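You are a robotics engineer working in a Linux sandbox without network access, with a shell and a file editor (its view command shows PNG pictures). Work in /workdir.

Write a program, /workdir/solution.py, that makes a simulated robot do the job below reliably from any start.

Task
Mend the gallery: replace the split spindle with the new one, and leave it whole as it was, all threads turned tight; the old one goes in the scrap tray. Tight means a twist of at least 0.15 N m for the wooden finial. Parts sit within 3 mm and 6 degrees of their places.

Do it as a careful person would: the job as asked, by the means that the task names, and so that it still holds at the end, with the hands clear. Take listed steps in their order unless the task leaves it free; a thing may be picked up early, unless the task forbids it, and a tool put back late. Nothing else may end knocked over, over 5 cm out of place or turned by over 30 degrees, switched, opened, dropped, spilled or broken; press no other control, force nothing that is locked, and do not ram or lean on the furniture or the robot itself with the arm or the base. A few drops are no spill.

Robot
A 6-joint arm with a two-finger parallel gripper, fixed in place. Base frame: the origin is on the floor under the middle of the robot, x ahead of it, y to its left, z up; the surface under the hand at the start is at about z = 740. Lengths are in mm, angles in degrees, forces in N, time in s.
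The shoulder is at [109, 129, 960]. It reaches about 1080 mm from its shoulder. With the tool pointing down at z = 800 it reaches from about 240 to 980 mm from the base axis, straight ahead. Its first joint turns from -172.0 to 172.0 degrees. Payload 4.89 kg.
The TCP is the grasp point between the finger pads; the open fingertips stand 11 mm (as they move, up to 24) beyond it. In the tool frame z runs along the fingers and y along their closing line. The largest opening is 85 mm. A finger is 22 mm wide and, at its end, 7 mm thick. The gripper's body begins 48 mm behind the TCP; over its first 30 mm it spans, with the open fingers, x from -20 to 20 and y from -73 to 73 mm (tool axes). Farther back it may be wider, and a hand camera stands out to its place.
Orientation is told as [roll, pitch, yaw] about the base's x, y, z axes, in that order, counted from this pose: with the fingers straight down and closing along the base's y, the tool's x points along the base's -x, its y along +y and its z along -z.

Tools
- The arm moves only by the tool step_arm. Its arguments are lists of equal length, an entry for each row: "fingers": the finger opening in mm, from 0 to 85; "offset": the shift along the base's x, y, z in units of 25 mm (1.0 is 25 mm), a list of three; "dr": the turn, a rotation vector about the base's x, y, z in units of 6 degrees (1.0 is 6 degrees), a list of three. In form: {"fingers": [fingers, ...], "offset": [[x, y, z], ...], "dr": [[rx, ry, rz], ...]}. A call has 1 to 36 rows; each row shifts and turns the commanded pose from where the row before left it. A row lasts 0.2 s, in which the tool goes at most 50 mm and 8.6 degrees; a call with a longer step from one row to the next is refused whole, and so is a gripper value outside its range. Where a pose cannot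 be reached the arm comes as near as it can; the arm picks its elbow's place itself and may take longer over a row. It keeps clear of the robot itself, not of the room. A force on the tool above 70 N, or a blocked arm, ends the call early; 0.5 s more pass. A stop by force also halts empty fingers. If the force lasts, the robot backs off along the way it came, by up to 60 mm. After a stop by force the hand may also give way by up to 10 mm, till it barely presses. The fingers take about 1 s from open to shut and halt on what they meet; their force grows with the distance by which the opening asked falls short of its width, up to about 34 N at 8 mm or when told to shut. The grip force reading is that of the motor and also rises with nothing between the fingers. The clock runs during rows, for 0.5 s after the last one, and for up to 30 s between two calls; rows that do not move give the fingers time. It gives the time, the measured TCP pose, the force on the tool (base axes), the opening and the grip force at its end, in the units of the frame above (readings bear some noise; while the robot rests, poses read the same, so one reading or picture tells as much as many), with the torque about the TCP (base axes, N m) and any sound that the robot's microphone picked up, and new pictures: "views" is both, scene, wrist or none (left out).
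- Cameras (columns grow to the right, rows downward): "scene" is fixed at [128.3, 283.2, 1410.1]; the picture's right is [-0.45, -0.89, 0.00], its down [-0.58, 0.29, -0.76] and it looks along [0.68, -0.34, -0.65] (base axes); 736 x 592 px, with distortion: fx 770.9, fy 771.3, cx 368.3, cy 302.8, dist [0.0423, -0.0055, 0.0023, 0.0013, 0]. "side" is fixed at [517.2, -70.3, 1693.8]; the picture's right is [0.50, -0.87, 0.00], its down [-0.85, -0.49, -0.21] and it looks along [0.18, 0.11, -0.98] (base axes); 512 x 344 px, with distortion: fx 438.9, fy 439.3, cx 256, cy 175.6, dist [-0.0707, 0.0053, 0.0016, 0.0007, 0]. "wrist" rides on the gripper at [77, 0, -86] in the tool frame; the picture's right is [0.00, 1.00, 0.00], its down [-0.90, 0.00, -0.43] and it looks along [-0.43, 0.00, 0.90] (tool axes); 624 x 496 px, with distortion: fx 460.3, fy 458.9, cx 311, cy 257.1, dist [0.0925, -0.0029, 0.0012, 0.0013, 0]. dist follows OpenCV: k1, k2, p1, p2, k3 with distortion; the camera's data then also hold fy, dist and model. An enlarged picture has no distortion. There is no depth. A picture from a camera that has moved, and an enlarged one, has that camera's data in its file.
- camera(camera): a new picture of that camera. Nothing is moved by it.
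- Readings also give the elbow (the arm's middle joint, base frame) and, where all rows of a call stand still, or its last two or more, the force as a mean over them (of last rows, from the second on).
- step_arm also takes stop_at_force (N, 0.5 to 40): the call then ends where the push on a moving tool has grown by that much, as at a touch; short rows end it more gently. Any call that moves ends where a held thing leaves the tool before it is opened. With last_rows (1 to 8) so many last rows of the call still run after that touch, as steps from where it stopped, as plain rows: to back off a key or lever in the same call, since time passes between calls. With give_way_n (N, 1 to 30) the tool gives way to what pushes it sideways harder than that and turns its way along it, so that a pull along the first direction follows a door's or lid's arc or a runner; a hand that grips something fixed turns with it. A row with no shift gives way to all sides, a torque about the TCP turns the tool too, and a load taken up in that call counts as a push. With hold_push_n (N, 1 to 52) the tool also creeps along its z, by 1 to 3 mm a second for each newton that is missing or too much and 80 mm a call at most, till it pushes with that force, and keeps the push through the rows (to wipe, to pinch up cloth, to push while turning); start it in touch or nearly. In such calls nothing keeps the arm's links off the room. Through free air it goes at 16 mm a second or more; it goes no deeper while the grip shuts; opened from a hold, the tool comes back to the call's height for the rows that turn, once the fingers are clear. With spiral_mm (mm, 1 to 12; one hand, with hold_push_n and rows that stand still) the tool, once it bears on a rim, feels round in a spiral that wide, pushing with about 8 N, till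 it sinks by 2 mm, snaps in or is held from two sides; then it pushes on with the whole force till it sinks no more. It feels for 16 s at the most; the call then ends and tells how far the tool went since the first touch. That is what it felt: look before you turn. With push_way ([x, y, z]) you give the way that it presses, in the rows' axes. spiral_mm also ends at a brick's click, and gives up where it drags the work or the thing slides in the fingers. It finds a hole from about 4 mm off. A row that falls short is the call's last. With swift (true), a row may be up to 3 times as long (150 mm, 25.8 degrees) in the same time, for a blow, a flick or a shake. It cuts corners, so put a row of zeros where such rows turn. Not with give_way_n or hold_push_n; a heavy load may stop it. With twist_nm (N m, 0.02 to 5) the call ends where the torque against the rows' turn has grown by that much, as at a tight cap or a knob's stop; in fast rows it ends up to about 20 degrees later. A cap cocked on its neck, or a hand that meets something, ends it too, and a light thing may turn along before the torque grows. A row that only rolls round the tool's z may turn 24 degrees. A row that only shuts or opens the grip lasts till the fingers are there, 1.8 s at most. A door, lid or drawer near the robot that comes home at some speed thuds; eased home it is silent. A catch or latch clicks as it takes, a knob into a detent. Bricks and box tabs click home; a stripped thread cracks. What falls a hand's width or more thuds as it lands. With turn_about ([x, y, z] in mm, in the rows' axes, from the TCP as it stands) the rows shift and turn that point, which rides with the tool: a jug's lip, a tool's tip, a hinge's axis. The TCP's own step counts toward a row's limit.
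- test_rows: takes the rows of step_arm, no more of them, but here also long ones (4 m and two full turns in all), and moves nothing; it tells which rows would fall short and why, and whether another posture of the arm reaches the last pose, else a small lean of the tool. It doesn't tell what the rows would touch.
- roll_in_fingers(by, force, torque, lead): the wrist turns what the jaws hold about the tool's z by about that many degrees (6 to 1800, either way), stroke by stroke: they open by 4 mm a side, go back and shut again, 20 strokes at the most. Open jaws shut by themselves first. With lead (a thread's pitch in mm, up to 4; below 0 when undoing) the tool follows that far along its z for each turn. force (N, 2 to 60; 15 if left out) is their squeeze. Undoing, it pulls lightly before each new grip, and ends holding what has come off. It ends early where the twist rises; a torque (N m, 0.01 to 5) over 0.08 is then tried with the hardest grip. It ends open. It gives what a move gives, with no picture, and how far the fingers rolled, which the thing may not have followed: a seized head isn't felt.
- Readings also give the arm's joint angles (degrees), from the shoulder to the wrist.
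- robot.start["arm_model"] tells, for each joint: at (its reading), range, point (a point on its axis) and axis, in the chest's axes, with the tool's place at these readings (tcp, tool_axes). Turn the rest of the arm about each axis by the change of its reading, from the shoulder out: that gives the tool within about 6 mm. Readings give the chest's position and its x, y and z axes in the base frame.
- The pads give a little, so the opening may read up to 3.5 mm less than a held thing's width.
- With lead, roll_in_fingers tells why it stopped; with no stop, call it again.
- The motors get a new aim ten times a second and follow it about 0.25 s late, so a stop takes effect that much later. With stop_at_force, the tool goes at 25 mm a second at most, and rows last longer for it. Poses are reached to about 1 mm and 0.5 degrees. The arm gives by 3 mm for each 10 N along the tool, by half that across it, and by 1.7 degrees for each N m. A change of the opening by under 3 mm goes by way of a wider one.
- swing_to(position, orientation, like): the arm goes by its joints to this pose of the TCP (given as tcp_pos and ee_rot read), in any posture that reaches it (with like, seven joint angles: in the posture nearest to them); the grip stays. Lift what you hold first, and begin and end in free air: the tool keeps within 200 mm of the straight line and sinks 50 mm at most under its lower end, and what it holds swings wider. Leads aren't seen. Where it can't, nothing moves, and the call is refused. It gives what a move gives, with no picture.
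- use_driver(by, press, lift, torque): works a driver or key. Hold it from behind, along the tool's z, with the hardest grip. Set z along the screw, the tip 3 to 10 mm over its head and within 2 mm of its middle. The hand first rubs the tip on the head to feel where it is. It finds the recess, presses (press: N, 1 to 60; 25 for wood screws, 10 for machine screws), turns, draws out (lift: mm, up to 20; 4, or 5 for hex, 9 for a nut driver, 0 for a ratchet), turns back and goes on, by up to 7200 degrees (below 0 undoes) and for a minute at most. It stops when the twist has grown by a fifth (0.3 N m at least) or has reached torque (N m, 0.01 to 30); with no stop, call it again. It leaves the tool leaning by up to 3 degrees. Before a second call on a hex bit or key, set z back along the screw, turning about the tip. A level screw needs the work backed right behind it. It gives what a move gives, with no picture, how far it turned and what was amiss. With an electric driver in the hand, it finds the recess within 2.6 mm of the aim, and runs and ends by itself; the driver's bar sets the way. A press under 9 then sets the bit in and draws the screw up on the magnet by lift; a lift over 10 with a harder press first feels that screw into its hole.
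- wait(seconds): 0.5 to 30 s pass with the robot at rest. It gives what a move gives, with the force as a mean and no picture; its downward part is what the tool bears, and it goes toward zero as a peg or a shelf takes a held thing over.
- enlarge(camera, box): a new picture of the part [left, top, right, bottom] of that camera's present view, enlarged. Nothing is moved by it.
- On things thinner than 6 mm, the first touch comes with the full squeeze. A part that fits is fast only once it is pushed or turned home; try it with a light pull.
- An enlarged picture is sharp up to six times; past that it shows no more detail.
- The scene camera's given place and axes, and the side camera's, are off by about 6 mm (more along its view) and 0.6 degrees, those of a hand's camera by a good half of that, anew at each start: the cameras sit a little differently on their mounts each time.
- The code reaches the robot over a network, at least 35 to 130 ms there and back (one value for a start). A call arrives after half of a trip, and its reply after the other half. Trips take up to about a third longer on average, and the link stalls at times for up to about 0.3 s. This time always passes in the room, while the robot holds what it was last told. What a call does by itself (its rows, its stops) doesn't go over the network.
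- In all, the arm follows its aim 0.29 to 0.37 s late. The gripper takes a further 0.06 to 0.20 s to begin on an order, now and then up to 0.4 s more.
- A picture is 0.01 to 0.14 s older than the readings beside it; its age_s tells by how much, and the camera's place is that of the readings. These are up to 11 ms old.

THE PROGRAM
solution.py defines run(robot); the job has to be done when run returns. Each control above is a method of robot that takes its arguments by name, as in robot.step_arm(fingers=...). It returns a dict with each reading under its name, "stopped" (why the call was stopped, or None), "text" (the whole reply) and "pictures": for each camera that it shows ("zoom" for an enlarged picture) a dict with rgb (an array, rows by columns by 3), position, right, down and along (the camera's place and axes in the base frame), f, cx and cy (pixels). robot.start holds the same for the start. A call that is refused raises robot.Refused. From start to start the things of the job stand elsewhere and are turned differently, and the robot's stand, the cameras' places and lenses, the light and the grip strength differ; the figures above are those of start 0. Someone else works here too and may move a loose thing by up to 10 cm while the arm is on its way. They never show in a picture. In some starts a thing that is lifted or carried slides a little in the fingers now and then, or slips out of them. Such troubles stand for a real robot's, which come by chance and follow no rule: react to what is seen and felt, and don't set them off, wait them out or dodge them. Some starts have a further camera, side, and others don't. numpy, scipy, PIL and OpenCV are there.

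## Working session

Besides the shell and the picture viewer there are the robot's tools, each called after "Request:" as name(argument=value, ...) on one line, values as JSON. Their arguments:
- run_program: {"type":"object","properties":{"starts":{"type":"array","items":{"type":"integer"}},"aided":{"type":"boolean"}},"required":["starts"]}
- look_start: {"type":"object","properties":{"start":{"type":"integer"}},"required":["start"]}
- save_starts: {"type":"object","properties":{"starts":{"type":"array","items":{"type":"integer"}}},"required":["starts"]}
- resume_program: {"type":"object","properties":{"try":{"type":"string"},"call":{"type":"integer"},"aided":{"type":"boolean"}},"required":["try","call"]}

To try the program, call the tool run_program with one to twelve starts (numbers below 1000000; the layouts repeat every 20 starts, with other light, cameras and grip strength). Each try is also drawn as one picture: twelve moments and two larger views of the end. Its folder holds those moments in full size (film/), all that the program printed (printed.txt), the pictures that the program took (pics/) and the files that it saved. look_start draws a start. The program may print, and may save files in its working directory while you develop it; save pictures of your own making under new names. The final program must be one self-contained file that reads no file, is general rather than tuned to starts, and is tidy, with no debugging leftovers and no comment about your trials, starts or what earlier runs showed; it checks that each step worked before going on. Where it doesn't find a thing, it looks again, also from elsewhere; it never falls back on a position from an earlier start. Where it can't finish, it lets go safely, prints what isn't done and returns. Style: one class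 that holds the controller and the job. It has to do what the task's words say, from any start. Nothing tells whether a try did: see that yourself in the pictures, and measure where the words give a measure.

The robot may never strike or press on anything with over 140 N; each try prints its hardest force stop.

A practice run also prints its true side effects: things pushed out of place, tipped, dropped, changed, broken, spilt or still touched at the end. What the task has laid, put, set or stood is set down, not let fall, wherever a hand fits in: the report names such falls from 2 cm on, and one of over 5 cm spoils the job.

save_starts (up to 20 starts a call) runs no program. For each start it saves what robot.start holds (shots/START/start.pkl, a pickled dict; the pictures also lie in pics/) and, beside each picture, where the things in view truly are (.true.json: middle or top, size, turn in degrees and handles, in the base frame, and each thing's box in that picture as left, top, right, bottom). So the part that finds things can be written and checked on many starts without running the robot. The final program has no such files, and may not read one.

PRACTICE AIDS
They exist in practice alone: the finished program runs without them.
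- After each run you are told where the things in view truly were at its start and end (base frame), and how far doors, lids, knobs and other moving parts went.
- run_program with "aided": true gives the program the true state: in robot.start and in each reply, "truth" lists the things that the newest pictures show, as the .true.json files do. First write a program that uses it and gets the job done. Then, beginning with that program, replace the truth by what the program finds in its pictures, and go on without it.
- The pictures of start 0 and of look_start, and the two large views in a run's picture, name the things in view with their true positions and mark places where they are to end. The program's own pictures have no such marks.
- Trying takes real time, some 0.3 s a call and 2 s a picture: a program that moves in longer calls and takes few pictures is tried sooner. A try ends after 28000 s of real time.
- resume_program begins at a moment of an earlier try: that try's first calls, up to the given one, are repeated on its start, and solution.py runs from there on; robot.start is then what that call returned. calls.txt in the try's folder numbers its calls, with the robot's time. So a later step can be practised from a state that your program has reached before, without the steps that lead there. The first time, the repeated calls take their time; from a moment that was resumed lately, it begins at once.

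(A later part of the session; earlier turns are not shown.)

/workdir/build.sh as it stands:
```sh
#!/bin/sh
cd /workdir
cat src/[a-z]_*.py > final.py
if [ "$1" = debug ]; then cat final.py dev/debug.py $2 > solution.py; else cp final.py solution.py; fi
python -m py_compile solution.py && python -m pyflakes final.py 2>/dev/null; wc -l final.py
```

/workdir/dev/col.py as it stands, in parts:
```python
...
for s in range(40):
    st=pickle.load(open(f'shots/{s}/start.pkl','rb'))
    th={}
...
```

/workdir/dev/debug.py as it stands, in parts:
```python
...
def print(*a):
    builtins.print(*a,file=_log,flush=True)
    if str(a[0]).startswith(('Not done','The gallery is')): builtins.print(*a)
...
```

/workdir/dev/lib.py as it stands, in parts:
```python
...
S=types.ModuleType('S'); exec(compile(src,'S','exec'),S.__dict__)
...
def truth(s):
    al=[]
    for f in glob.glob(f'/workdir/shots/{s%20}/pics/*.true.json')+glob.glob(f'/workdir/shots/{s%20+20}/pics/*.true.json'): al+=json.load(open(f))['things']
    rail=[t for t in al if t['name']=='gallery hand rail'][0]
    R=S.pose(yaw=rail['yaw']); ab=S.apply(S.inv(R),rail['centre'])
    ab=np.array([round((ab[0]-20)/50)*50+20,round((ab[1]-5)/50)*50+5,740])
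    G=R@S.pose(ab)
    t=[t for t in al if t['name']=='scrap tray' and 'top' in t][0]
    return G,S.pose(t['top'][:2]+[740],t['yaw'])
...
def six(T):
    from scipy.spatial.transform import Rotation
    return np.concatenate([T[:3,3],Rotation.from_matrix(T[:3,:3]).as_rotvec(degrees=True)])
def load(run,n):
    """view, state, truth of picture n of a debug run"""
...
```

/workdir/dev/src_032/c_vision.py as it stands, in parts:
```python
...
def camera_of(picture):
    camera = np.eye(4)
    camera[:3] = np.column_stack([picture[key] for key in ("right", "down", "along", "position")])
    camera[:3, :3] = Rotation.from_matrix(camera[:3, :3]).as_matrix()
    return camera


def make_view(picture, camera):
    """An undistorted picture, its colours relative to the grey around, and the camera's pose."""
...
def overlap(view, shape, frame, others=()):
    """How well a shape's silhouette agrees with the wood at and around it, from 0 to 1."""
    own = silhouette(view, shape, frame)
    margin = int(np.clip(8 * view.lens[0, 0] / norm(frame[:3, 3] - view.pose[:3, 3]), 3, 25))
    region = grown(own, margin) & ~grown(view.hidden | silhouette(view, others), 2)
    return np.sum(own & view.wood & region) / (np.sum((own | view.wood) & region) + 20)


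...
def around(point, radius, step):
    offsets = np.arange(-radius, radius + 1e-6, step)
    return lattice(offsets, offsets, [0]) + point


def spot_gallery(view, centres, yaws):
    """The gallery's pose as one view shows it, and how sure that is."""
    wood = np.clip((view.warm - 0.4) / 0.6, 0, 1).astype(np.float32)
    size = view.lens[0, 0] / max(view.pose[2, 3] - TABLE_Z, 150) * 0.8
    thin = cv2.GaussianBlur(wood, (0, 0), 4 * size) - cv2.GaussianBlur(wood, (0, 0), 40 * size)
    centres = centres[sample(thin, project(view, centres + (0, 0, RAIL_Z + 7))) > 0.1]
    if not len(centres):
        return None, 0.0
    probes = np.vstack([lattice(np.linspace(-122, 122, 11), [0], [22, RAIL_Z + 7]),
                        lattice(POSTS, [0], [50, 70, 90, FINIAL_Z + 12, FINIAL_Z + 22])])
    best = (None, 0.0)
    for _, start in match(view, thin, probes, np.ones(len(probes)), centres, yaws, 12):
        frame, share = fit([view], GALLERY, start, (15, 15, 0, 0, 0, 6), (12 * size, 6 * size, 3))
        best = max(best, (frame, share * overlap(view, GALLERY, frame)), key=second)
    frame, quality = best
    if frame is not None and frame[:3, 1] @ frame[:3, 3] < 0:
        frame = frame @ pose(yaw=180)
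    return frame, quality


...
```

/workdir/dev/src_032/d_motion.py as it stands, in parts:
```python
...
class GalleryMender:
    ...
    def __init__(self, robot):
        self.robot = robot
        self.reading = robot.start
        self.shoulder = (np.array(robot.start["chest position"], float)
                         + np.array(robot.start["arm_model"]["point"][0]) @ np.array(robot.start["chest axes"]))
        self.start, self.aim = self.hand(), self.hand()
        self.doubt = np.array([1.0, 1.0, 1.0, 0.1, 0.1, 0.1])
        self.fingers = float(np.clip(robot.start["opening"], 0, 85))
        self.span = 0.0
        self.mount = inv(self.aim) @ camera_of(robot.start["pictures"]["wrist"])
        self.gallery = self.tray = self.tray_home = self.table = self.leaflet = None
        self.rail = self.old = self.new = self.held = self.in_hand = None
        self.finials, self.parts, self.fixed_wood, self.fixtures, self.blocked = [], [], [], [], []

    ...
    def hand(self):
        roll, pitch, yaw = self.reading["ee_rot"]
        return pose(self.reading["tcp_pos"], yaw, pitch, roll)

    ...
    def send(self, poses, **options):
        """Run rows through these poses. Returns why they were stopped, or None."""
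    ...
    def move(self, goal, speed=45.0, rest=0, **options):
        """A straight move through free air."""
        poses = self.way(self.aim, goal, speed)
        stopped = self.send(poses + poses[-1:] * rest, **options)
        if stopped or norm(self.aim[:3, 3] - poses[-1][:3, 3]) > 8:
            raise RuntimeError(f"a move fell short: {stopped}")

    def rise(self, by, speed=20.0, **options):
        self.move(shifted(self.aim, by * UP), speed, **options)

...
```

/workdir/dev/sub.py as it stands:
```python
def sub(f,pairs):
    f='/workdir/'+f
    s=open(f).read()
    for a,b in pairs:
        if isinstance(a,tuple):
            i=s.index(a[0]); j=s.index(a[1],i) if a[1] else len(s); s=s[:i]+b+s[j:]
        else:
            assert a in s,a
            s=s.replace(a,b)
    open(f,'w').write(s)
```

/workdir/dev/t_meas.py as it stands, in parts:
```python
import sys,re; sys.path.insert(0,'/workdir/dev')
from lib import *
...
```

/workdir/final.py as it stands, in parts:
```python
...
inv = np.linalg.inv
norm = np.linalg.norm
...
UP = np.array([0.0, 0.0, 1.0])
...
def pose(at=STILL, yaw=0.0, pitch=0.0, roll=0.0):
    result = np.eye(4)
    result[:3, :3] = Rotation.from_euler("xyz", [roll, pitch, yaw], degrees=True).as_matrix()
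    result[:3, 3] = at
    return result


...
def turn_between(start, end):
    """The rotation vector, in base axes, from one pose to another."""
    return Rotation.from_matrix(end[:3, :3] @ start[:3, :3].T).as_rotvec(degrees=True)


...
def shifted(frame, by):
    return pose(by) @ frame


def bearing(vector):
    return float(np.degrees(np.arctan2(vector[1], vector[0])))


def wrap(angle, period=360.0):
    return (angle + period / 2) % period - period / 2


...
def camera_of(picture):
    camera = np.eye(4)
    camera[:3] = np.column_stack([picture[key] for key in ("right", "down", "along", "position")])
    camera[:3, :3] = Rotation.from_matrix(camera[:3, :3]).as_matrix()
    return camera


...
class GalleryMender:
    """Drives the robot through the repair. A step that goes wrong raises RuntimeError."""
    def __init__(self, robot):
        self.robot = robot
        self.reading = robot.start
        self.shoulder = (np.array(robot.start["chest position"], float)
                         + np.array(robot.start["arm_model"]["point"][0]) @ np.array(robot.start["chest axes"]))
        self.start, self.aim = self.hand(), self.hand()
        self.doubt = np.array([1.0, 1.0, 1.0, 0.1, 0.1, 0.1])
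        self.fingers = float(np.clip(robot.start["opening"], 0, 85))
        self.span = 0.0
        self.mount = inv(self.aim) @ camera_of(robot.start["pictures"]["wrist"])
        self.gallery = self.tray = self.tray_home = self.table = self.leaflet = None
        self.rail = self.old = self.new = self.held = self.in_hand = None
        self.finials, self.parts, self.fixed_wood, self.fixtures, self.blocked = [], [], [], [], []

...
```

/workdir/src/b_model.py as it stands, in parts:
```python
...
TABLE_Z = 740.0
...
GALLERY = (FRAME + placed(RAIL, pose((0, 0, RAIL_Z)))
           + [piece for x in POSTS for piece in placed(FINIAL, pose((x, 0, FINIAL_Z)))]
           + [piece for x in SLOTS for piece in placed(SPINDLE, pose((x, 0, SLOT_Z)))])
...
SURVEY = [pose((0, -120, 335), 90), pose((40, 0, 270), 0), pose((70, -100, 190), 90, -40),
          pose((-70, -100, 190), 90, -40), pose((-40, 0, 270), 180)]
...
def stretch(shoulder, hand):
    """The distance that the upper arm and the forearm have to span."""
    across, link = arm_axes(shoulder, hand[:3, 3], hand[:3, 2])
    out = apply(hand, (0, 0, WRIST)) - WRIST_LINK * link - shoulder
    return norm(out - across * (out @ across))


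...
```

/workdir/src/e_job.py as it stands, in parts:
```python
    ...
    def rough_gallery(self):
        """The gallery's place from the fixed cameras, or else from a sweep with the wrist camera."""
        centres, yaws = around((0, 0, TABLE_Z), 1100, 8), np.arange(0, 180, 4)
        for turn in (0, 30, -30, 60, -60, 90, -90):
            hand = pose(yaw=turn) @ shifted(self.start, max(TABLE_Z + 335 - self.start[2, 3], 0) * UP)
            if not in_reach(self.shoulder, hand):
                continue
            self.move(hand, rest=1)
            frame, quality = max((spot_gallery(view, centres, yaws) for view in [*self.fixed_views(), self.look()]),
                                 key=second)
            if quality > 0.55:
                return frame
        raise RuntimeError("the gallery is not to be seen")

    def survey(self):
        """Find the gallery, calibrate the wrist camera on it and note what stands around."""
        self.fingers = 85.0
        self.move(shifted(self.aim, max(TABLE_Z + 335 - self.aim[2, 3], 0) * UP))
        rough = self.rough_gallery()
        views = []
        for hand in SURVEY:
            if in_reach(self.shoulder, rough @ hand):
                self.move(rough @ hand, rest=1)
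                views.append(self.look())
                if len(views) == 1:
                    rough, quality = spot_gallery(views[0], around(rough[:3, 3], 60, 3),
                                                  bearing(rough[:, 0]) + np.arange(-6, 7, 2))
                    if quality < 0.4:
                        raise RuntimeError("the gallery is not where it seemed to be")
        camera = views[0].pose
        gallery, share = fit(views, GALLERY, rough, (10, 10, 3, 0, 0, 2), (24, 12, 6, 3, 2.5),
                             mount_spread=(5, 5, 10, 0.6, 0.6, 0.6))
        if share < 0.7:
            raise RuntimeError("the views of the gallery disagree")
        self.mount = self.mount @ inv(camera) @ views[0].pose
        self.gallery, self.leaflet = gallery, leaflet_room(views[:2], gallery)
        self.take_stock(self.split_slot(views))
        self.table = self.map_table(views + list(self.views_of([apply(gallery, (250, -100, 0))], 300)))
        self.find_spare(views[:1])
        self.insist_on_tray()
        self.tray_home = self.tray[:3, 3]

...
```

Request:
save_starts(starts=[720,721,722,723,724,725,726,727,728,729,730,731,732,733,734,735,736,737,738,739])

```text
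shots/720: start.pkl, pics/000_scene.true.json, pics/000_wrist.true.json, pics/000_side.true.json
shots/721: start.pkl, pics/000_scene.true.json, pics/000_wrist.true.json, pics/000_side.true.json
shots/722: start.pkl, pics/000_scene.true.json, pics/000_wrist.true.json, pics/000_side.true.json
shots/723: start.pkl, pics/000_scene.true.json, pics/000_wrist.true.json, pics/000_side.true.json
shots/724: start.pkl, pics/000_scene.true.json, pics/000_wrist.true.json, pics/000_side.true.json
shots/725: start.pkl, pics/000_scene.true.json, pics/000_wrist.true.json, pics/000_side.true.json
shots/726: start.pkl, pics/000_scene.true.json, pics/000_wrist.true.json, pics/000_side.true.json
shots/727: start.pkl, pics/000_scene.true.json, pics/000_wrist.true.json, pics/000_side.true.json
shots/728: start.pkl, pics/000_scene.true.json, pics/000_wrist.true.json, pics/000_side.true.json
shots/729: start.pkl, pics/000_scene.true.json, pics/000_wrist.true.json, pics/000_side.true.json
shots/730: start.pkl, pics/000_scene.true.json, pics/000_wrist.true.json, pics/000_side.true.json
shots/731: start.pkl, pics/000_scene.true.json, pics/000_wrist.true.json, pics/000_side.true.json
shots/732: start.pkl, pics/000_scene.true.json, pics/000_wrist.true.json, pics/000_side.true.json
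shots/733: start.pkl, pics/000_scene.true.json, pics/000_wrist.true.json, pics/000_side.true.json
shots/734: start.pkl, pics/000_scene.true.json, pics/000_wrist.true.json, pics/000_side.true.json
shots/735: start.pkl, pics/000_scene.true.json, pics/000_wrist.true.json, pics/000_side.true.json
shots/736: start.pkl, pics/000_scene.true.json, pics/000_wrist.true.json, pics/000_side.true.json
shots/737: start.pkl, pics/000_scene.true.json, pics/000_wrist.true.json, pics/000_side.true.json
shots/738: start.pkl, pics/000_scene.true.json, pics/000_wrist.true.json, pics/000_side.true.json
shots/739: start.pkl, pics/000_scene.true.json, pics/000_wrist.true.json, pics/000_side.true.json
```

```bash
cd /workdir; export OMP_NUM_THREADS=1; cat > dev/t_start.py <<'E'
import sys; sys.path.insert(0,'/workdir/dev')
from lib import *
rows=[]
for d in glob.glob('/workdir/shots/*'):
    n=int(d.split('/')[-1]); s=pickle.load(open(d+'/start.pkl','rb'))
    al=[t for f in glob.glob(d+'/pics/*.true.json') for t in json.load(open(f))['things'] if t['name']=='gallery hand rail']
    class R: start=s
    m=S.GalleryMender(R); c=np.array(s['pictures']['scene']['position']); g=np.array(al[0]['centre']) if al else np.zeros(3)
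    pan=lambda p:S.bearing(p-m.shoulder)
    rows.append((n%20,n,f"tcp{np.round(s['tcp_pos'])} rot{s['ee_rot'][2]:.0f} str{S.stretch(m.shoulder,m.aim):.0f} j1={s['joint angles'][0]:.0f} sh{m.shoulder.round()} scene{c.round()} az{pan(c):.0f} gal{g[:2]} az{pan(g):.0f} {'side' if 'side' in s['pictures'] else ''}".replace('. ',' ').replace('.]',']')))
import re
for r in sorted(rows):
    if len(sys.argv)<2 or r[0] in eval(sys.argv[1]): print(r[0],r[1],re.sub(' +',' ',r[2]))
E
python dev/t_start.py
```

```text
0 0 tcp[ 558 -48 1072] rot0 str521 j1=-21 sh[ 60 0 960] scene[ 128 283 1410] az76 gal[689 95] az9 side
0 20 tcp[ 476 156 1116] rot0 str513 j1=3 sh[ 60 0 960] scene[ 694 -648 1337] az-46 gal[689 95] az9 side
0 700 tcp[ 602 182 1089] rot0 str587 j1=5 sh[ 60 0 960] scene[ 830 -949 1503] az-51 gal[689 95] az9 side
0 720 tcp[ 456 418 1060] rot0 str573 j1=33 sh[ 60 -0 960] scene[ 614 -432 1619] az-38 gal[689 95] az9 side
1 1 tcp[ 379 295 1073] rot0 str474 j1=25 sh[ 60 -0 960] scene[-136 433 1567] az114 gal[270 655] az72 side
1 21 tcp[-183 530 1126] rot0 str620 j1=101 sh[ 60 -0 960] scene[ 546 200 1669] az22 gal[270 655] az72 side
1 701 tcp[-104 515 1077] rot0 str556 j1=93 sh[ 60 0 960] scene[ 694 80 1468] az7 gal[270 655] az72 side
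1 721 tcp[-122 487 1054] rot0 str524 j1=96 sh[ 60 0 960] scene[ 803 -2 1841] az-0 gal[270 655] az72 side
2 2 tcp[ 462 293 1112] rot-0 str546 j1=20 sh[ 60 -0 960] scene[-392 22 1673] az177 gal[370 605] az63 side
2 22 tcp[ 370 281 1069] rot0 str459 j1=24 sh[ 60 0 960] scene[ 884 305 1547] az20 gal[370 605] az63 side
2 702 tcp[ 349 352 1068] rot-0 str485 j1=34 sh[ 60 0 960] scene[ 821 231 1567] az17 gal[370 605] az63 side
2 722 tcp[ -93 554 1046] rot0 str563 j1=92 sh[ 60 -0 960] scene[ 680 247 1681] az22 gal[370 605] az63 side
3 3 tcp[ 510 -387 1063] rot0 str590 j1=-54 sh[ 60 0 960] scene[ 696 -712 1502] az-48 gal[689 25] az2 side
3 23 tcp[ 556 -74 1113] rot0 str550 j1=-24 sh[ 60 -0 960] scene[ 778 -503 1565] az-35 gal[689 25] az2 side
3 703 tcp[ 467 -242 1043] rot0 str481 j1=-47 sh[ 60 0 960] scene[ 858 -826 1794] az-46 gal[689 25] az2 side
3 723 tcp[ 345 -268 1050] rot0 str426 j1=-63 sh[ 60 0 960] scene[ 765 -1087 1613] az-57 gal[689 25] az2 side
4 4 tcp[ 438 176 1064] rot0 str455 j1=6 sh[ 60 -0 960] scene[ 952 309 1606] az19 gal[420 505] az55 side
4 24 tcp[ 534 178 1113] rot0 str554 j1=5 sh[ 60 -0 960] scene[1101 321 1471] az17 gal[420 505] az55 side
4 704 tcp[ 13 535 1109] rot0 str574 j1=81 sh[ 60 0 960] scene[ 995 193 1526] az12 gal[420 505] az55 side
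4 724 tcp[ 386 251 1095] rot-0 str474 j1=19 sh[ 60 -0 960] scene[1127 115 1853] az6 gal[420 505] az55 side
5 5 tcp[ 450 406 1036] rot0 str548 j1=32 sh[ 60 -0 960] scene[ 786 327 1552] az24 gal[370 705] az66 side
5 25 tcp[ 33 540 1138] rot0 str596 j1=79 sh[ 60 0 960] scene[ 760 169 1485] az14 gal[370 705] az66 side
5 705 tcp[ 559 249 1080] rot0 str571 j1=13 sh[ 60 -0 960] scene[-420 351 1720] az144 gal[370 705] az66 side
5 725 tcp[ 540 271 1140] rot0 str606 j1=15 sh[ 60 0 960] scene[ 972 251 1473] az15 gal[370 705] az66 side
6 6 tcp[ 241 506 1140] rot0 str596 j1=56 sh[ 60 -0 960] scene[1156 310 1405] az16 gal[470 705] az60 side
6 26 tcp[ 60 631 1039] rot0 str608 j1=78 sh[ 60 -0 960] scene[1119 311 1959] az16 gal[470 705] az60 side
6 706 tcp[ 98 512 1123] rot0 str566 j1=71 sh[ 60 -0 960] scene[1161 309 1387] az16 gal[470 705] az60 side
6 726 tcp[ 538 340 1113] rot-0 str614 j1=22 sh[ 60 0 960] scene[ 88 -99 1796] az-74 gal[470 705] az60 side
7 7 tcp[ 244 -500 1078] rot0 str550 j1=-84 sh[ 60 0 960] scene[ 247 35 1560] az10 gal[ 655 -320] az-28 side
7 27 tcp[ 614 53 1077] rot0 str568 j1=-8 sh[ 60 -0 960] scene[ 282 -936 1392] az-77 gal[ 655 -320] az-28 side
7 707 tcp[ 436 -249 1082] rot0 str492 j1=-51 sh[ 60 0 960] scene[ 337 -959 1392] az-74 gal[ 655 -320] az-28 side
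7 727 tcp[ 638 -96 1078] rot0 str593 j1=-23 sh[ 60 0 960] scene[ 357 -1005 1327] az-74 gal[ 655 -320] az-28 side
8 8 tcp[ 445 285 1129] rot0 str546 j1=20 sh[ 60 0 960] scene[1005 -387 1561] az-22 gal[760 166] az13 side
8 28 tcp[ 609 -105 1112] rot0 str592 j1=-25 sh[ 60 0 960] scene[ 994 -419 1531] az-24 gal[760 166] az13 side
8 708 tcp[ 497 -153 1083] rot0 str501 j1=-36 sh[ 60 0 960] scene[ 992 -612 1393] az-33 gal[760 166] az13 side
8 728 tcp[ 566 -109 1094] rot0 str549 j1=-27 sh[ 60 -0 960] scene[ 935 -439 1542] az-27 gal[760 166] az13 side
9 9 tcp[ 293 522 1099] rot0 str594 j1=52 sh[ 60 0 960] scene[1066 -18 1807] az-1 gal[420 605] az59 side
9 29 tcp[ 605 189 1073] rot0 str582 j1=6 sh[ 60 0 960] scene[ 961 228 1580] az14 gal[420 605] az59 side
9 709 tcp[ 372 336 1127] rot0 str531 j1=30 sh[ 60 0 960] scene[ 834 218 1626] az16 gal[420 605] az59 side
9 729 tcp[ 270 541 1072] rot0 str585 j1=55 sh[ 60 0 960] scene[ 913 263 1597] az17 gal[420 605] az59 side
10 10 tcp[ 560 35 1091] rot0 str534 j1=-12 sh[ 60 -0 960] scene[ 120 -609 1555] az-84 gal[ 655 -320] az-28 side
10 30 tcp[ 537 -162 1120] rot0 str557 j1=-34 sh[ 60 -0 960] scene[ 227 -824 1456] az-79 gal[ 655 -320] az-28 side
10 710 tcp[ 554 81 1048] rot0 str505 j1=-6 sh[ 60 0 960] scene[ 106 -590 1568] az-86 gal[ 655 -320] az-28 side
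10 730 tcp[ 219 -480 1139] rot0 str572 j1=-87 sh[ 60 0 960] scene[ 471 229 1496] az29 gal[ 655 -320] az-28 side
11 11 tcp[ 137 544 1119] rot0 str589 j1=68 sh[ 60 0 960] scene[-164 234 1478] az134 gal[320 555] az65 side
11 31 tcp[ -8 541 1122] rot0 str589 j1=83 sh[ 60 -0 960] scene[ 833 132 1479] az10 gal[320 555] az65 side
11 711 tcp[ 317 463 1130] rot0 str582 j1=46 sh[ 60 0 960] scene[ 856 229 1518] az16 gal[320 555] az65 side
11 731 tcp[-113 512 1047] rot0 str537 j1=94 sh[ 60 -0 960] scene[ 956 238 1916] az15 gal[320 555] az65 side
12 12 tcp[ 530 -183 1095] rot0 str540 j1=-37 sh[ 60 0 960] scene[ 6 -751 1599] az-94 gal[ 505 -420] az-43 side
12 32 tcp[ 276 -426 1139] rot0 str553 j1=-79 sh[ 60 -0 960] scene[ -17 -928 1457] az-95 gal[ 505 -420] az-43 side
12 712 tcp[ 415 -341 1037] rot0 str491 j1=-60 sh[ 60 -0 960] scene[ 13 -1015 1390] az-93 gal[ 505 -420] az-43 side
12 732 tcp[ 211 -496 1132] rot0 str576 j1=-88 sh[ 60 0 960] scene[ -82 -1233 1662] az-97 gal[ 505 -420] az-43 side
13 13 tcp[ 251 501 1134] rot0 str591 j1=55 sh[ 60 0 960] scene[1003 189 1340] az11 gal[370 655] az65 side
13 33 tcp[ 286 364 1118] rot0 str504 j1=40 sh[ 60 0 960] scene[ 941 147 1376] az9 gal[370 655] az65 side
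13 713 tcp[ 53 493 1126] rot0 str554 j1=75 sh[ 60 0 960] scene[ 882 207 1501] az14 gal[370 655] az65 side
13 733 tcp[ 504 178 1099] rot0 str523 j1=6 sh[ 60 0 960] scene[1009 337 1565] az20 gal[370 655] az65 side
14 14 tcp[ 362 429 1101] rot0 str559 j1=40 sh[ 60 0 960] scene[ 844 -413 1596] az-28 gal[760 166] az13 side
14 34 tcp[ 506 -304 1142] rot0 str599 j1=-49 sh[ 60 -0 960] scene[ 70 325 1500] az88 gal[760 166] az13 side
14 714 tcp[ 443 -230 1059] rot0 str472 j1=-48 sh[ 60 -0 960] scene[ 748 -517 1646] az-37 gal[760 166] az13 side
14 734 tcp[ 481 379 1109] rot0 str596 j1=28 sh[ 60 -0 960] scene[ 833 -449 1556] az-30 gal[760 166] az13 side
15 15 tcp[ 354 -257 1073] rot0 str444 j1=-61 sh[ 60 0 960] scene[-428 -871 1343] az-119 gal[ 307 -689] az-70 side
15 35 tcp[ 569 -256 1112] rot0 str601 j1=-40 sh[ 60 0 960] scene[-178 -913 1612] az-105 gal[ 307 -689] az-70 side
15 655 tcp[-297 -717 1142] rot0 str809 j1=-126 sh[ 60 -0 960] scene[ 283 15 1475] az4 gal[ 307 -689] az-70 side
15 715 tcp[ 386 -475 1132] rot0 str619 j1=-69 sh[ 60 0 960] scene[-446 -853 1326] az-121 gal[ 307 -689] az-70 side
15 735 tcp[-272 -726 1142] rot0 str808 j1=-124 sh[ 60 0 960] scene[ 134 2 1495] az1 gal[ 307 -689] az-70 side
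16 16 tcp[ 262 -394 1047] rot0 str460 j1=-80 sh[ 60 0 960] scene[ 184 -825 1456] az-81 gal[ 605 -270] az-26 side
16 36 tcp[ 457 -207 1042] rot0 str460 j1=-45 sh[ 60 0 960] scene[ 170 -846 1424] az-83 gal[ 605 -270] az-26 side
16 716 tcp[ 614 181 1102] rot0 str604 j1=5 sh[ 60 0 960] scene[ -431 -1099 1924] az-114 gal[ 605 -270] az-26 side
16 736 tcp[ 430 -350 1086] rot0 str538 j1=-59 sh[ 60 -0 960] scene[ 245 498 1699] az70 gal[ 605 -270] az-26 side
17 17 tcp[ 30 599 1075] rot0 str602 j1=80 sh[ 60 0 960] scene[ 832 3 1379] az0 gal[320 605] az67 side
17 37 tcp[ 189 559 1090] rot0 str590 j1=64 sh[ 60 -0 960] scene[ 818 -31 1872] az-2 gal[320 605] az67 side
17 717 tcp[-181 530 1083] rot0 str593 j1=101 sh[ 60 -0 960] scene[-484 150 1459] az165 gal[320 605] az67 side
17 737 tcp[ 537 239 1073] rot-0 str547 j1=12 sh[ 60 -0 960] scene[-677 168 2060] az167 gal[320 605] az67 side
18 18 tcp[ 458 213 1119] rot0 str519 j1=11 sh[ 60 0 960] scene[-352 341 1799] az140 gal[370 655] az65 side
18 38 tcp[ 243 380 1080] rot0 str471 j1=46 sh[ 60 -0 960] scene[ 907 196 1409] az13 gal[370 655] az65 side
18 658 tcp[ 500 158 1101] rot0 str518 j1=3 sh[ 60 0 960] scene[1066 -172 1705] az-10 gal[370 655] az65 side
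18 718 tcp[ 124 417 1142] rot0 str519 j1=63 sh[ 60 -0 960] scene[ 785 207 1546] az16 gal[370 655] az65 side
18 738 tcp[ 216 528 1134] rot0 str601 j1=59 sh[ 60 -0 960] scene[ 767 235 1545] az18 gal[370 655] az65 side
19 19 tcp[ 408 268 1073] rot-0 str476 j1=20 sh[ 60 0 960] scene[1116 164 1327] az9 gal[470 605] az56 side
19 39 tcp[ 385 270 1111] rot0 str495 j1=21 sh[ 60 -0 960] scene[1092 299 1445] az16 gal[470 605] az56 side
19 719 tcp[ 353 289 1134] rot0 str506 j1=26 sh[ 60 -0 960] scene[1065 310 1498] az17 gal[470 605] az56 side
19 739 tcp[ 516 69 1063] rot-0 str485 j1=-8 sh[ 60 0 960] scene[ 992 118 1611] az7 gal[470 605] az56 side
```

View /workdir/m2.png

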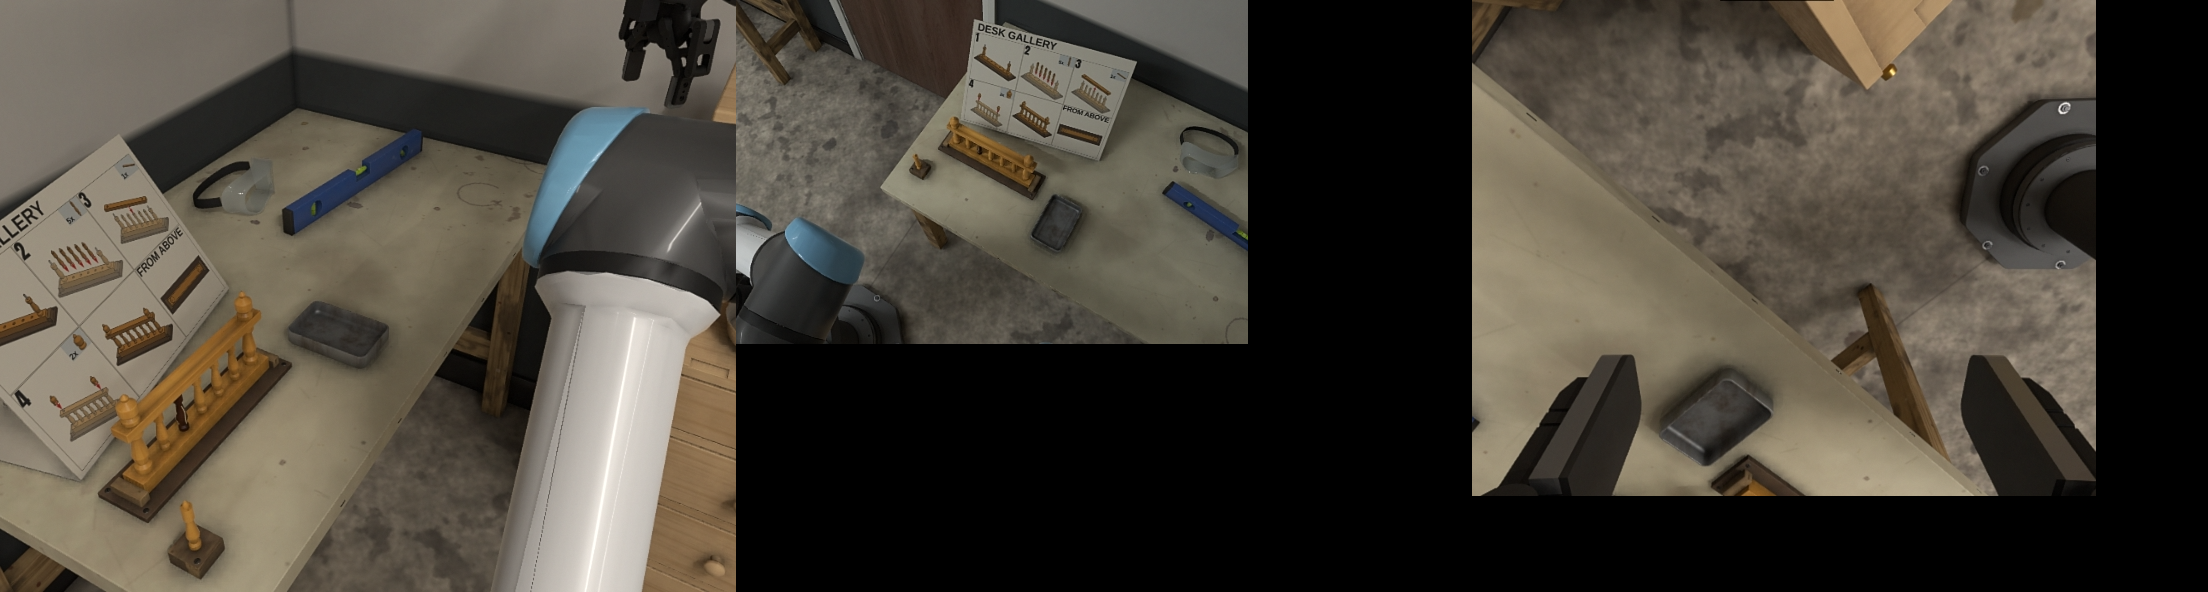

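```bash
cd /workdir; python - <<'E'
import pickle,numpy as np
for n in (655,735,15,715,0,7,11,726):
    s=pickle.load(open(f'shots/{n}/start.pkl','rb'))
    print(n,{k:(np.round(p['position']).tolist(),np.round(p['along'],2).tolist()) for k,p in s['pictures'].items() if k!='wrist'},s['joint angles'],s['arm_model']['range'][0])
print(pickle.load(open(f'shots/655/start.pkl','rb'))['text'][:1500])
E
```

```text
655 {'scene': ([283.0, 15.0, 1475.0], [-0.21, -0.76, -0.62]), 'side': ([-178.0, -574.0, 1790.0], [0.39, -0.1, -0.92])} [-126.1, 51.0, 0.0, 15.5, 66.5, 90.0, -126.1] [-170.0, 170.0]
735 {'scene': ([134.0, 2.0, 1495.0], [-0.06, -0.76, -0.65]), 'side': ([19.0, -581.0, 1823.0], [0.07, -0.18, -0.98])} [-124.2, 50.1, 0.0, 17.1, 67.2, 90.0, -124.2] [-170.0, 170.0]
15 {'scene': ([-428.0, -871.0, 1343.0], [0.8, 0.26, -0.54]), 'side': ([33.0, -218.0, 2045.0], [0.11, -0.41, -0.91])} [-61.2, -16.6, 0.0, 114.3, 97.7, 90.0, -61.2] [-170.0, 170.0]
715 {'scene': ([-446.0, -853.0, 1326.0], [0.83, 0.2, -0.51]), 'side': ([-67.0, -380.0, 2014.0], [0.22, -0.29, -0.93])} [-69.0, 9.2, 0.0, 81.5, 90.7, 90.0, -69.0] [-170.0, 170.0]
0 {'scene': ([128.0, 283.0, 1410.0], [0.68, -0.34, -0.65]), 'side': ([517.0, -70.0, 1694.0], [0.18, 0.11, -0.98])} [-21.0, -0.4, 0.0, 100.8, 100.4, 90.0, -21.0] [-170.0, 170.0]
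7 {'scene': ([247.0, 35.0, 1560.0], [0.34, -0.51, -0.79]), 'side': ([224.0, -716.0, 1990.0], [0.29, 0.28, -0.91])} [-84.4, 3.9, 0.0, 95.4, 99.4, 90.0, -84.4] [-170.0, 170.0]
11 {'scene': ([-164.0, 234.0, 1478.0], [0.64, 0.29, -0.71]), 'side': ([472.0, 363.0, 1726.0], [-0.09, 0.12, -0.99])} [67.8, 5.5, 0.0, 87.7, 93.3, 90.0, 67.8] [-170.0, 170.0]
726 {'scene': ([88.0, -99.0, 1796.0], [0.34, 0.62, -0.7]), 'side': ([788.0, 477.0, 1757.0], [-0.23, 0.19, -0.95])} [22.2, 10.7, 0.0, 82.6, 93.4, 90.0, 22.2] [-170.0, 170.0]
time: 0.0
tcp_pos: [-297.1, -716.8, 1142.0]
ee_rot: [0.0, 0.0, 0.0]
force: [0.3, 1.1, 0.1]
ft_torque: [-0.03, -0.01, 0.01]
opening: 85.2
grasp_force: 0.1
joint angles: [-126.1, 51.0, 0.0, 15.5, 66.5, 90.0, -126.1]
elbow: [-128.8, -272.2, 1228.8]
chest position: [0.0, 0.0, 960.1]
chest axes: [[1.0, -0.0002, 0.0], [0.0002, 1.0, 0.0], [0.0, 0.0, 1.0]]
```

```bash
cd /workdir; cat > dev/x1.py <<'E'

def run(robot):
    m=GalleryMender(robot)
    def T(tag,poses):
        rows=[m.aim]+poses
        sh=np.array([b[:3,3]-a[:3,3] for a,b in zip(rows,rows[1:])]); tu=np.array([turn_between(a,b) for a,b in zip(rows,rows[1:])])
        r=robot.test_rows(fingers=[85]*len(sh),offset=(sh/25).tolist(),dr=(tu/6).tolist())
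        print(tag,r['text'][:170]); return r
    a=m.aim; sh=m.shoulder
    inward=(sh-a[:3,3])*(1,1,0); inward/=norm(inward)
    rot=lambda h,t: pose(sh)@pose(yaw=t)@pose(-sh)@h
    r=T('in',[shifted(a,inward*20*k) for k in range(1,14)]); print(r.keys())
    T('down',[shifted(a,-UP*20*k) for k in range(1,10)])
    T('pan+',[rot(a,3*k) for k in range(1,20)])
    T('pan-',[rot(a,-3*k) for k in range(1,10)])
    T('roll+',[a@pose(yaw=8*k) for k in range(1,30)])
    T('roll-',[a@pose(yaw=-8*k) for k in range(1,5)])
    for d in (100,250):
        b=shifted(a,inward*d); T(f'in{d} pan+',[shifted(a,inward*d*k/6) for k in range(1,7)]+[rot(b,3*k) for k in range(1,25)])
    b=shifted(a,-UP*67); T('down pan+',[shifted(a,-UP*67*k/6) for k in range(1,7)]+[rot(b,3*k) for k in range(1,25)])
E
cat final.py dev/x1.py > solution.py
```

```text
(no output)
```

Request:
run_program(starts=[655,735], aided=true)

```text
start 655: the program ran to its end; ended at 1 s after 9 calls; force stops 0; side effects: none; picture: runs/038_start655/film.png
truly, at the start (base frame, mm): spindle middle [358.0, -639.0, 803.0], turned -135.0 degrees; spindle middle [336.0, -492.0, 794.0], turned -135.0 degrees; spindle middle [307.0, -689.0, 803.0], turned -135.0 degrees; spindle middle [282.0, -715.0, 803.0], turned -135.0 degrees; spindle middle [257.0, -740.0, 803.0], turned -135.0 degrees; gallery hand rail middle [307.0, -689.0, 848.0], turned -135.0 degrees; wooden finial middle [385.0, -612.0, 875.0], turned -135.0 degrees; wooden finial middle [230.0, -767.0, 875.0], turned -135.0 degrees; split spindle middle [333.0, -664.0, 803.0], turned -135.0 degrees; scrap tray top [88.0, -810.0, 744.0], turned -135.0 degrees
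truly, at the end (base frame, mm): spindle middle [358.0, -639.0, 803.0], turned -135.0 degrees; spindle middle [336.0, -492.0, 794.0], turned -135.0 degrees; spindle middle [307.0, -689.0, 803.0], turned -135.0 degrees; spindle middle [282.0, -715.0, 803.0], turned -135.0 degrees; spindle middle [257.0, -740.0, 803.0], turned -135.0 degrees; gallery hand rail middle [307.0, -689.0, 848.0], turned -135.0 degrees; wooden finial middle [385.0, -612.0, 875.0], turned -135.0 degrees; wooden finial middle [230.0, -767.0, 875.0], turned -135.0 degrees; split spindle middle [333.0, -664.0, 803.0], turned -135.0 degrees; scrap tray top [88.0, -810.0, 744.0], turned -135.0 degrees
in would fall short: row 1, 2, 3, 4, 5, 6, 7, 8, 9, 10, 11, 12, 13 (row 1: the arm would meet the robot's body; short by 15.0 mm and 0.0 degrees; another posture of the arm 
dict_keys(['stopped', 'text', 'would fall short', 'truth', 'pictures'])
down would fall short: row 1, 2, 3, 4, 5, 6, 7, 8, 9 (row 1: the arm would meet the robot's body; short by 6.0 mm and 0.0 degrees; no clear posture reaches the last pose from 
pan+ every row is in reach
pan- would fall short: row 3, 4, 5, 6, 7, 8, 9 (row 3: the arm would meet the robot's body; short by 28.0 mm and 2.0 degrees; another posture of the arm reaches the last pose)
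roll+ would fall short: row 7, 8, 9, 10, 11, 12, 13, 14, 15, 16, 17, 18, 19, 20, 21, 22, 23, 24, 25, 26, 27, 28, 29 (row 7: joint 6 at its end (1 is at the shoulder); short by 
roll- every row is in reach
in100 pan+ would fall short: row 1, 2, 3, 4, 5, 6 (row 1: the arm would meet the robot's body; short by 11.0 mm and 0.0 degrees; another posture of the arm reaches the last pose)
in250 pan+ would fall short: row 1, 2, 3, 4, 5, 6 (row 1: the arm would meet the robot's body; short by 37.0 mm and 0.0 degrees; another posture of the arm reaches the last pose)
down pan+ would fall short: row 2, 3, 4, 5, 6 (row 2: the arm would meet the robot's body; short by 8.0 mm and 0.0 degrees; another posture of the arm reaches the last pose)

start 735: the program ran to its end; ended at 1 s after 9 calls; force stops 0; side effects: none; picture: runs/038_start735/film.png
truly, at the start (base frame, mm): spindle middle [358.0, -639.0, 803.0], turned -135.0 degrees; spindle middle [336.0, -492.0, 794.0], turned -135.0 degrees; spindle middle [307.0, -689.0, 803.0], turned -135.0 degrees; spindle middle [282.0, -715.0, 803.0], turned -135.0 degrees; spindle middle [257.0, -740.0, 803.0], turned -135.0 degrees; gallery hand rail middle [307.0, -689.0, 848.0], turned -135.0 degrees; wooden finial middle [385.0, -612.0, 875.0], turned -135.0 degrees; wooden finial middle [230.0, -767.0, 875.0], turned -135.0 degrees; split spindle middle [333.0, -664.0, 803.0], turned -135.0 degrees; scrap tray top [88.0, -810.0, 744.0], turned -135.0 degrees
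truly, at the end (base frame, mm): spindle middle [358.0, -639.0, 803.0], turned -135.0 degrees; spindle middle [336.0, -492.0, 794.0], turned -135.0 degrees; spindle middle [307.0, -689.0, 803.0], turned -135.0 degrees; spindle middle [282.0, -715.0, 803.0], turned -135.0 degrees; spindle middle [257.0, -740.0, 803.0], turned -135.0 degrees; gallery hand rail middle [307.0, -689.0, 848.0], turned -135.0 degrees; wooden finial middle [385.0, -612.0, 875.0], turned -135.0 degrees; wooden finial middle [230.0, -767.0, 875.0], turned -135.0 degrees; split spindle middle [333.0, -664.0, 803.0], turned -135.0 degrees; scrap tray top [88.0, -810.0, 744.0], turned -135.0 degrees
in would fall short: row 1, 2, 3, 4, 5, 6, 7, 8, 9, 10, 11, 12, 13 (row 1: the arm would meet the robot's body; short by 15.0 mm and 0.0 degrees; another posture of the arm 
dict_keys(['stopped', 'text', 'would fall short', 'truth', 'pictures'])
down would fall short: row 1, 2, 3, 4, 5, 6, 7, 8, 9 (row 1: the arm would meet the robot's body; short by 4.0 mm and 0.0 degrees; no clear posture reaches the last pose from 
pan+ every row is in reach
pan- would fall short: row 2, 3, 4, 5, 6, 7, 8, 9 (row 2: the arm would meet the robot's body; short by 4.0 mm and 0.0 degrees; another posture of the arm reaches the last pos
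roll+ would fall short: row 7, 8, 9, 10, 11, 12, 13, 14, 15, 16, 17, 18, 19, 20, 21, 22, 23, 24, 25, 26, 27, 28, 29 (row 7: joint 6 at its end (1 is at the shoulder); short by 
roll- every row is in reach
in100 pan+ would fall short: row 1, 2, 3, 4, 5, 6 (row 1: the arm would meet the robot's body; short by 11.0 mm and 0.0 degrees; another posture of the arm reaches the last pose)
in250 pan+ would fall short: row 1, 2, 3, 4, 5, 6 (row 1: the arm would meet the robot's body; short by 36.0 mm and 0.0 degrees; another posture of the arm reaches the last pose)
down pan+ would fall short: row 2, 3, 4, 5, 6 (row 2: the arm would meet the robot's body; short by 7.0 mm and 0.0 degrees; another posture of the arm reaches the last pose)
```

```bash
cd /workdir; export OMP_NUM_THREADS=1; cat > /tmp/e.py <<'E'
import sys; sys.path.insert(0,'/workdir/dev')
from sub import sub
sub('src/d_motion.py',[
("        self.start, self.aim = self.hand(), self.hand()\n","        self.aim = self.hand()\n"),
('''    def rise(self, by, speed=20.0, **options):''','''    def heading(self, frame):
        return bearing(frame[:3, 3] - self.shoulder)

    def face(self, heading):
        """Turn the whole arm about its first joint toward a heading, as far as it goes."""
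        by = wrap(heading - self.heading(self.aim))
        turns = np.linspace(0, by, int(abs(by) / 3) + 2)[1:]
        stopped = self.send([pose(self.shoulder, turn) @ pose(-self.shoulder) @ self.aim for turn in (*turns, by)])
        if stopped:
            raise RuntimeError(f"the arm met something: {stopped}")

    def rise(self, by, speed=20.0, **options):'''),
])
sub('src/e_job.py',[
(('''        for turn in (0, 30, -30, 60, -60, 90, -90):''','''            frame, quality = max((spot_gallery'''),
'''        for heading in self.heading(self.aim) + np.array([0, 30, -30, 60, -60, 90, -90]):
            self.face(heading)
'''),
('''        self.move(shifted(self.aim, max(TABLE_Z + 335 - self.aim[2, 3], 0) * UP))
        rough = self.rough_gallery()
''','''        if self.aim[2, 3] < TABLE_Z + 335:
            self.rise(TABLE_Z + 335 - self.aim[2, 3])
        rough = self.rough_gallery()
        self.face(self.heading(rough @ SURVEY[0]))
'''),
('''bearing(rough[:, 0]) + np.arange(-6, 7, 2))
''','''bearing(rough[:, 0]) + np.arange(-6, 7, 2), leeway=10)
'''),
])
sub('src/c_vision.py',[
('''def spot_gallery(view, centres, yaws):
    """The gallery's pose as one view shows it, and how sure that is."""''','''def spot_gallery(view, centres, yaws, leeway=0):
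    """The gallery's pose as one view shows it, and how sure that is. The camera's height may be off by leeway."""'''),
('''(15, 15, 0, 0, 0, 6), (12 * size, 6 * size, 3))
        best = max(best, (frame, share * overlap(view, GALLERY, frame)), key=second)
''','''(15, 15, leeway, 0, 0, 6), (12 * size, 6 * size, 3))
        quality = share * overlap(view, GALLERY, frame)
        best = max(best, (shifted(frame, (TABLE_Z - frame[2, 3]) * UP), quality), key=second)
''')])
E
python /tmp/e.py; sed -n 1,45p src/e_job.py; cat > /tmp/c.py <<'E'
import sys; sys.path.insert(0,'/workdir/dev')
from lib import *
from multiprocessing import Pool
def job(d):
    n=int(d.split('/')[-1]); s=pickle.load(open(d+'/start.pkl','rb')); G,_=truth(n); out=f"{n}"; bad=False
    for c in ('scene','side'):
        if c not in s['pictures']: continue
        p=s['pictures'][c]; v=S.make_view(p,S.camera_of(p))
        f,q=S.spot_gallery(v,S.around((0,0,740),1100,8),np.arange(0,180,4))
        e=six(S.inv(G)@f) if f is not None else np.zeros(6)
        out+=f" | {c} {q:.2f} e{S.norm(e[:2]):.0f} y{e[5]:.1f}"; bad|=q<0.7 or S.norm(e[:2])>30
    return out if bad else None
with Pool(2) as P: print('\n'.join(r for r in P.map(job,sorted(glob.glob('/workdir/shots/*'))) if r))
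v,st,tr=load('033_start658',7); G,_=truth(658)
f,q=S.spot_gallery(v,S.around(G[:3,3]+(5,5,0),60,3),S.bearing(G[:,0])+np.arange(-6,7,2),10); print(q,six(S.inv(G)@f))
E
time python /tmp/c.py; grep -h -o 'mount=\[[^]]*\]' runs/0[23]*/log.txt | awk '{print}' | tr -d 'mount=[]' | sort -k3 -n | sed -n '1,4p;$p'
```

```text
    # ---- finding things

    def rough_gallery(self):
        """The gallery's place from the fixed cameras, or else from a sweep with the wrist camera."""
        centres, yaws = around((0, 0, TABLE_Z), 1100, 8), np.arange(0, 180, 4)
        for heading in self.heading(self.aim) + np.array([0, 30, -30, 60, -60, 90, -90]):
            self.face(heading)
            frame, quality = max((spot_gallery(view, centres, yaws) for view in [*self.fixed_views(), self.look()]),
                                 key=second)
            if quality > 0.55:
                return frame
        raise RuntimeError("the gallery is not to be seen")

    def survey(self):
        """Find the gallery, calibrate the wrist camera on it and note what stands around."""
        self.fingers = 85.0
        if self.aim[2, 3] < TABLE_Z + 335:
            self.rise(TABLE_Z + 335 - self.aim[2, 3])
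        rough = self.rough_gallery()
        self.face(self.heading(rough @ SURVEY[0]))
        views = []
        for hand in SURVEY:
            if in_reach(self.shoulder, rough @ hand):
                self.move(rough @ hand, rest=1)
                views.append(self.look())
                if len(views) == 1:
                    rough, quality = spot_gallery(views[0], around(rough[:3, 3], 60, 3),
                                                  bearing(rough[:, 0]) + np.arange(-6, 7, 2), leeway=10)
                    if quality < 0.4:
                        raise RuntimeError("the gallery is not where it seemed to be")
        camera = views[0].pose
        gallery, share = fit(views, GALLERY, rough, (10, 10, 3, 0, 0, 2), (24, 12, 6, 3, 2.5),
                             mount_spread=(5, 5, 10, 0.6, 0.6, 0.6))
        if share < 0.7:
            raise RuntimeError("the views of the gallery disagree")
        self.mount = self.mount @ inv(camera) @ views[0].pose
        self.gallery, self.leaflet = gallery, leaflet_room(views[:2], gallery)
        self.take_stock(self.split_slot(views))
        self.table = self.map_table(views + list(self.views_of([apply(gallery, (250, -100, 0))], 300)))
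        self.find_spare(views[:1])
        self.insist_on_tray()
        self.tray_home = self.tray[:3, 3]

    def spindle_shades(self, views):
        """How light each slot's spindle is, compared with the others."""
13 | scene 0.63 e28 y-0.9 | side 0.87 e4 y0.1
21 | scene 0.65 e12 y-0.2 | side 0.90 e14 y0.2
24 | scene 0.76 e4 y0.3 | side 0.60 e13 y0.0
36 | scene 0.75 e10 y0.3 | side 0.47 e8 y0.4
37 | scene 0.85 e18 y-0.0 | side 0.43 e6 y-0.0
710 | scene 0.88 e8 y0.0 | side 0.62 e13 y0.0
0.7920458742377544 [-2.52  4.43  0.    0.    0.    0.07]
-77.6  -3.9  78.1
-74.4  -0.5  80.9
-75.   -2.7  81.1
-73.3   3.6  81.6
-75.9   1.2  93.7
real	1m14.176s
user	2m16.822s
sys	0m0.978s
```

```bash
cd /workdir; ./build.sh debug
```

```text
1551 final.py
```

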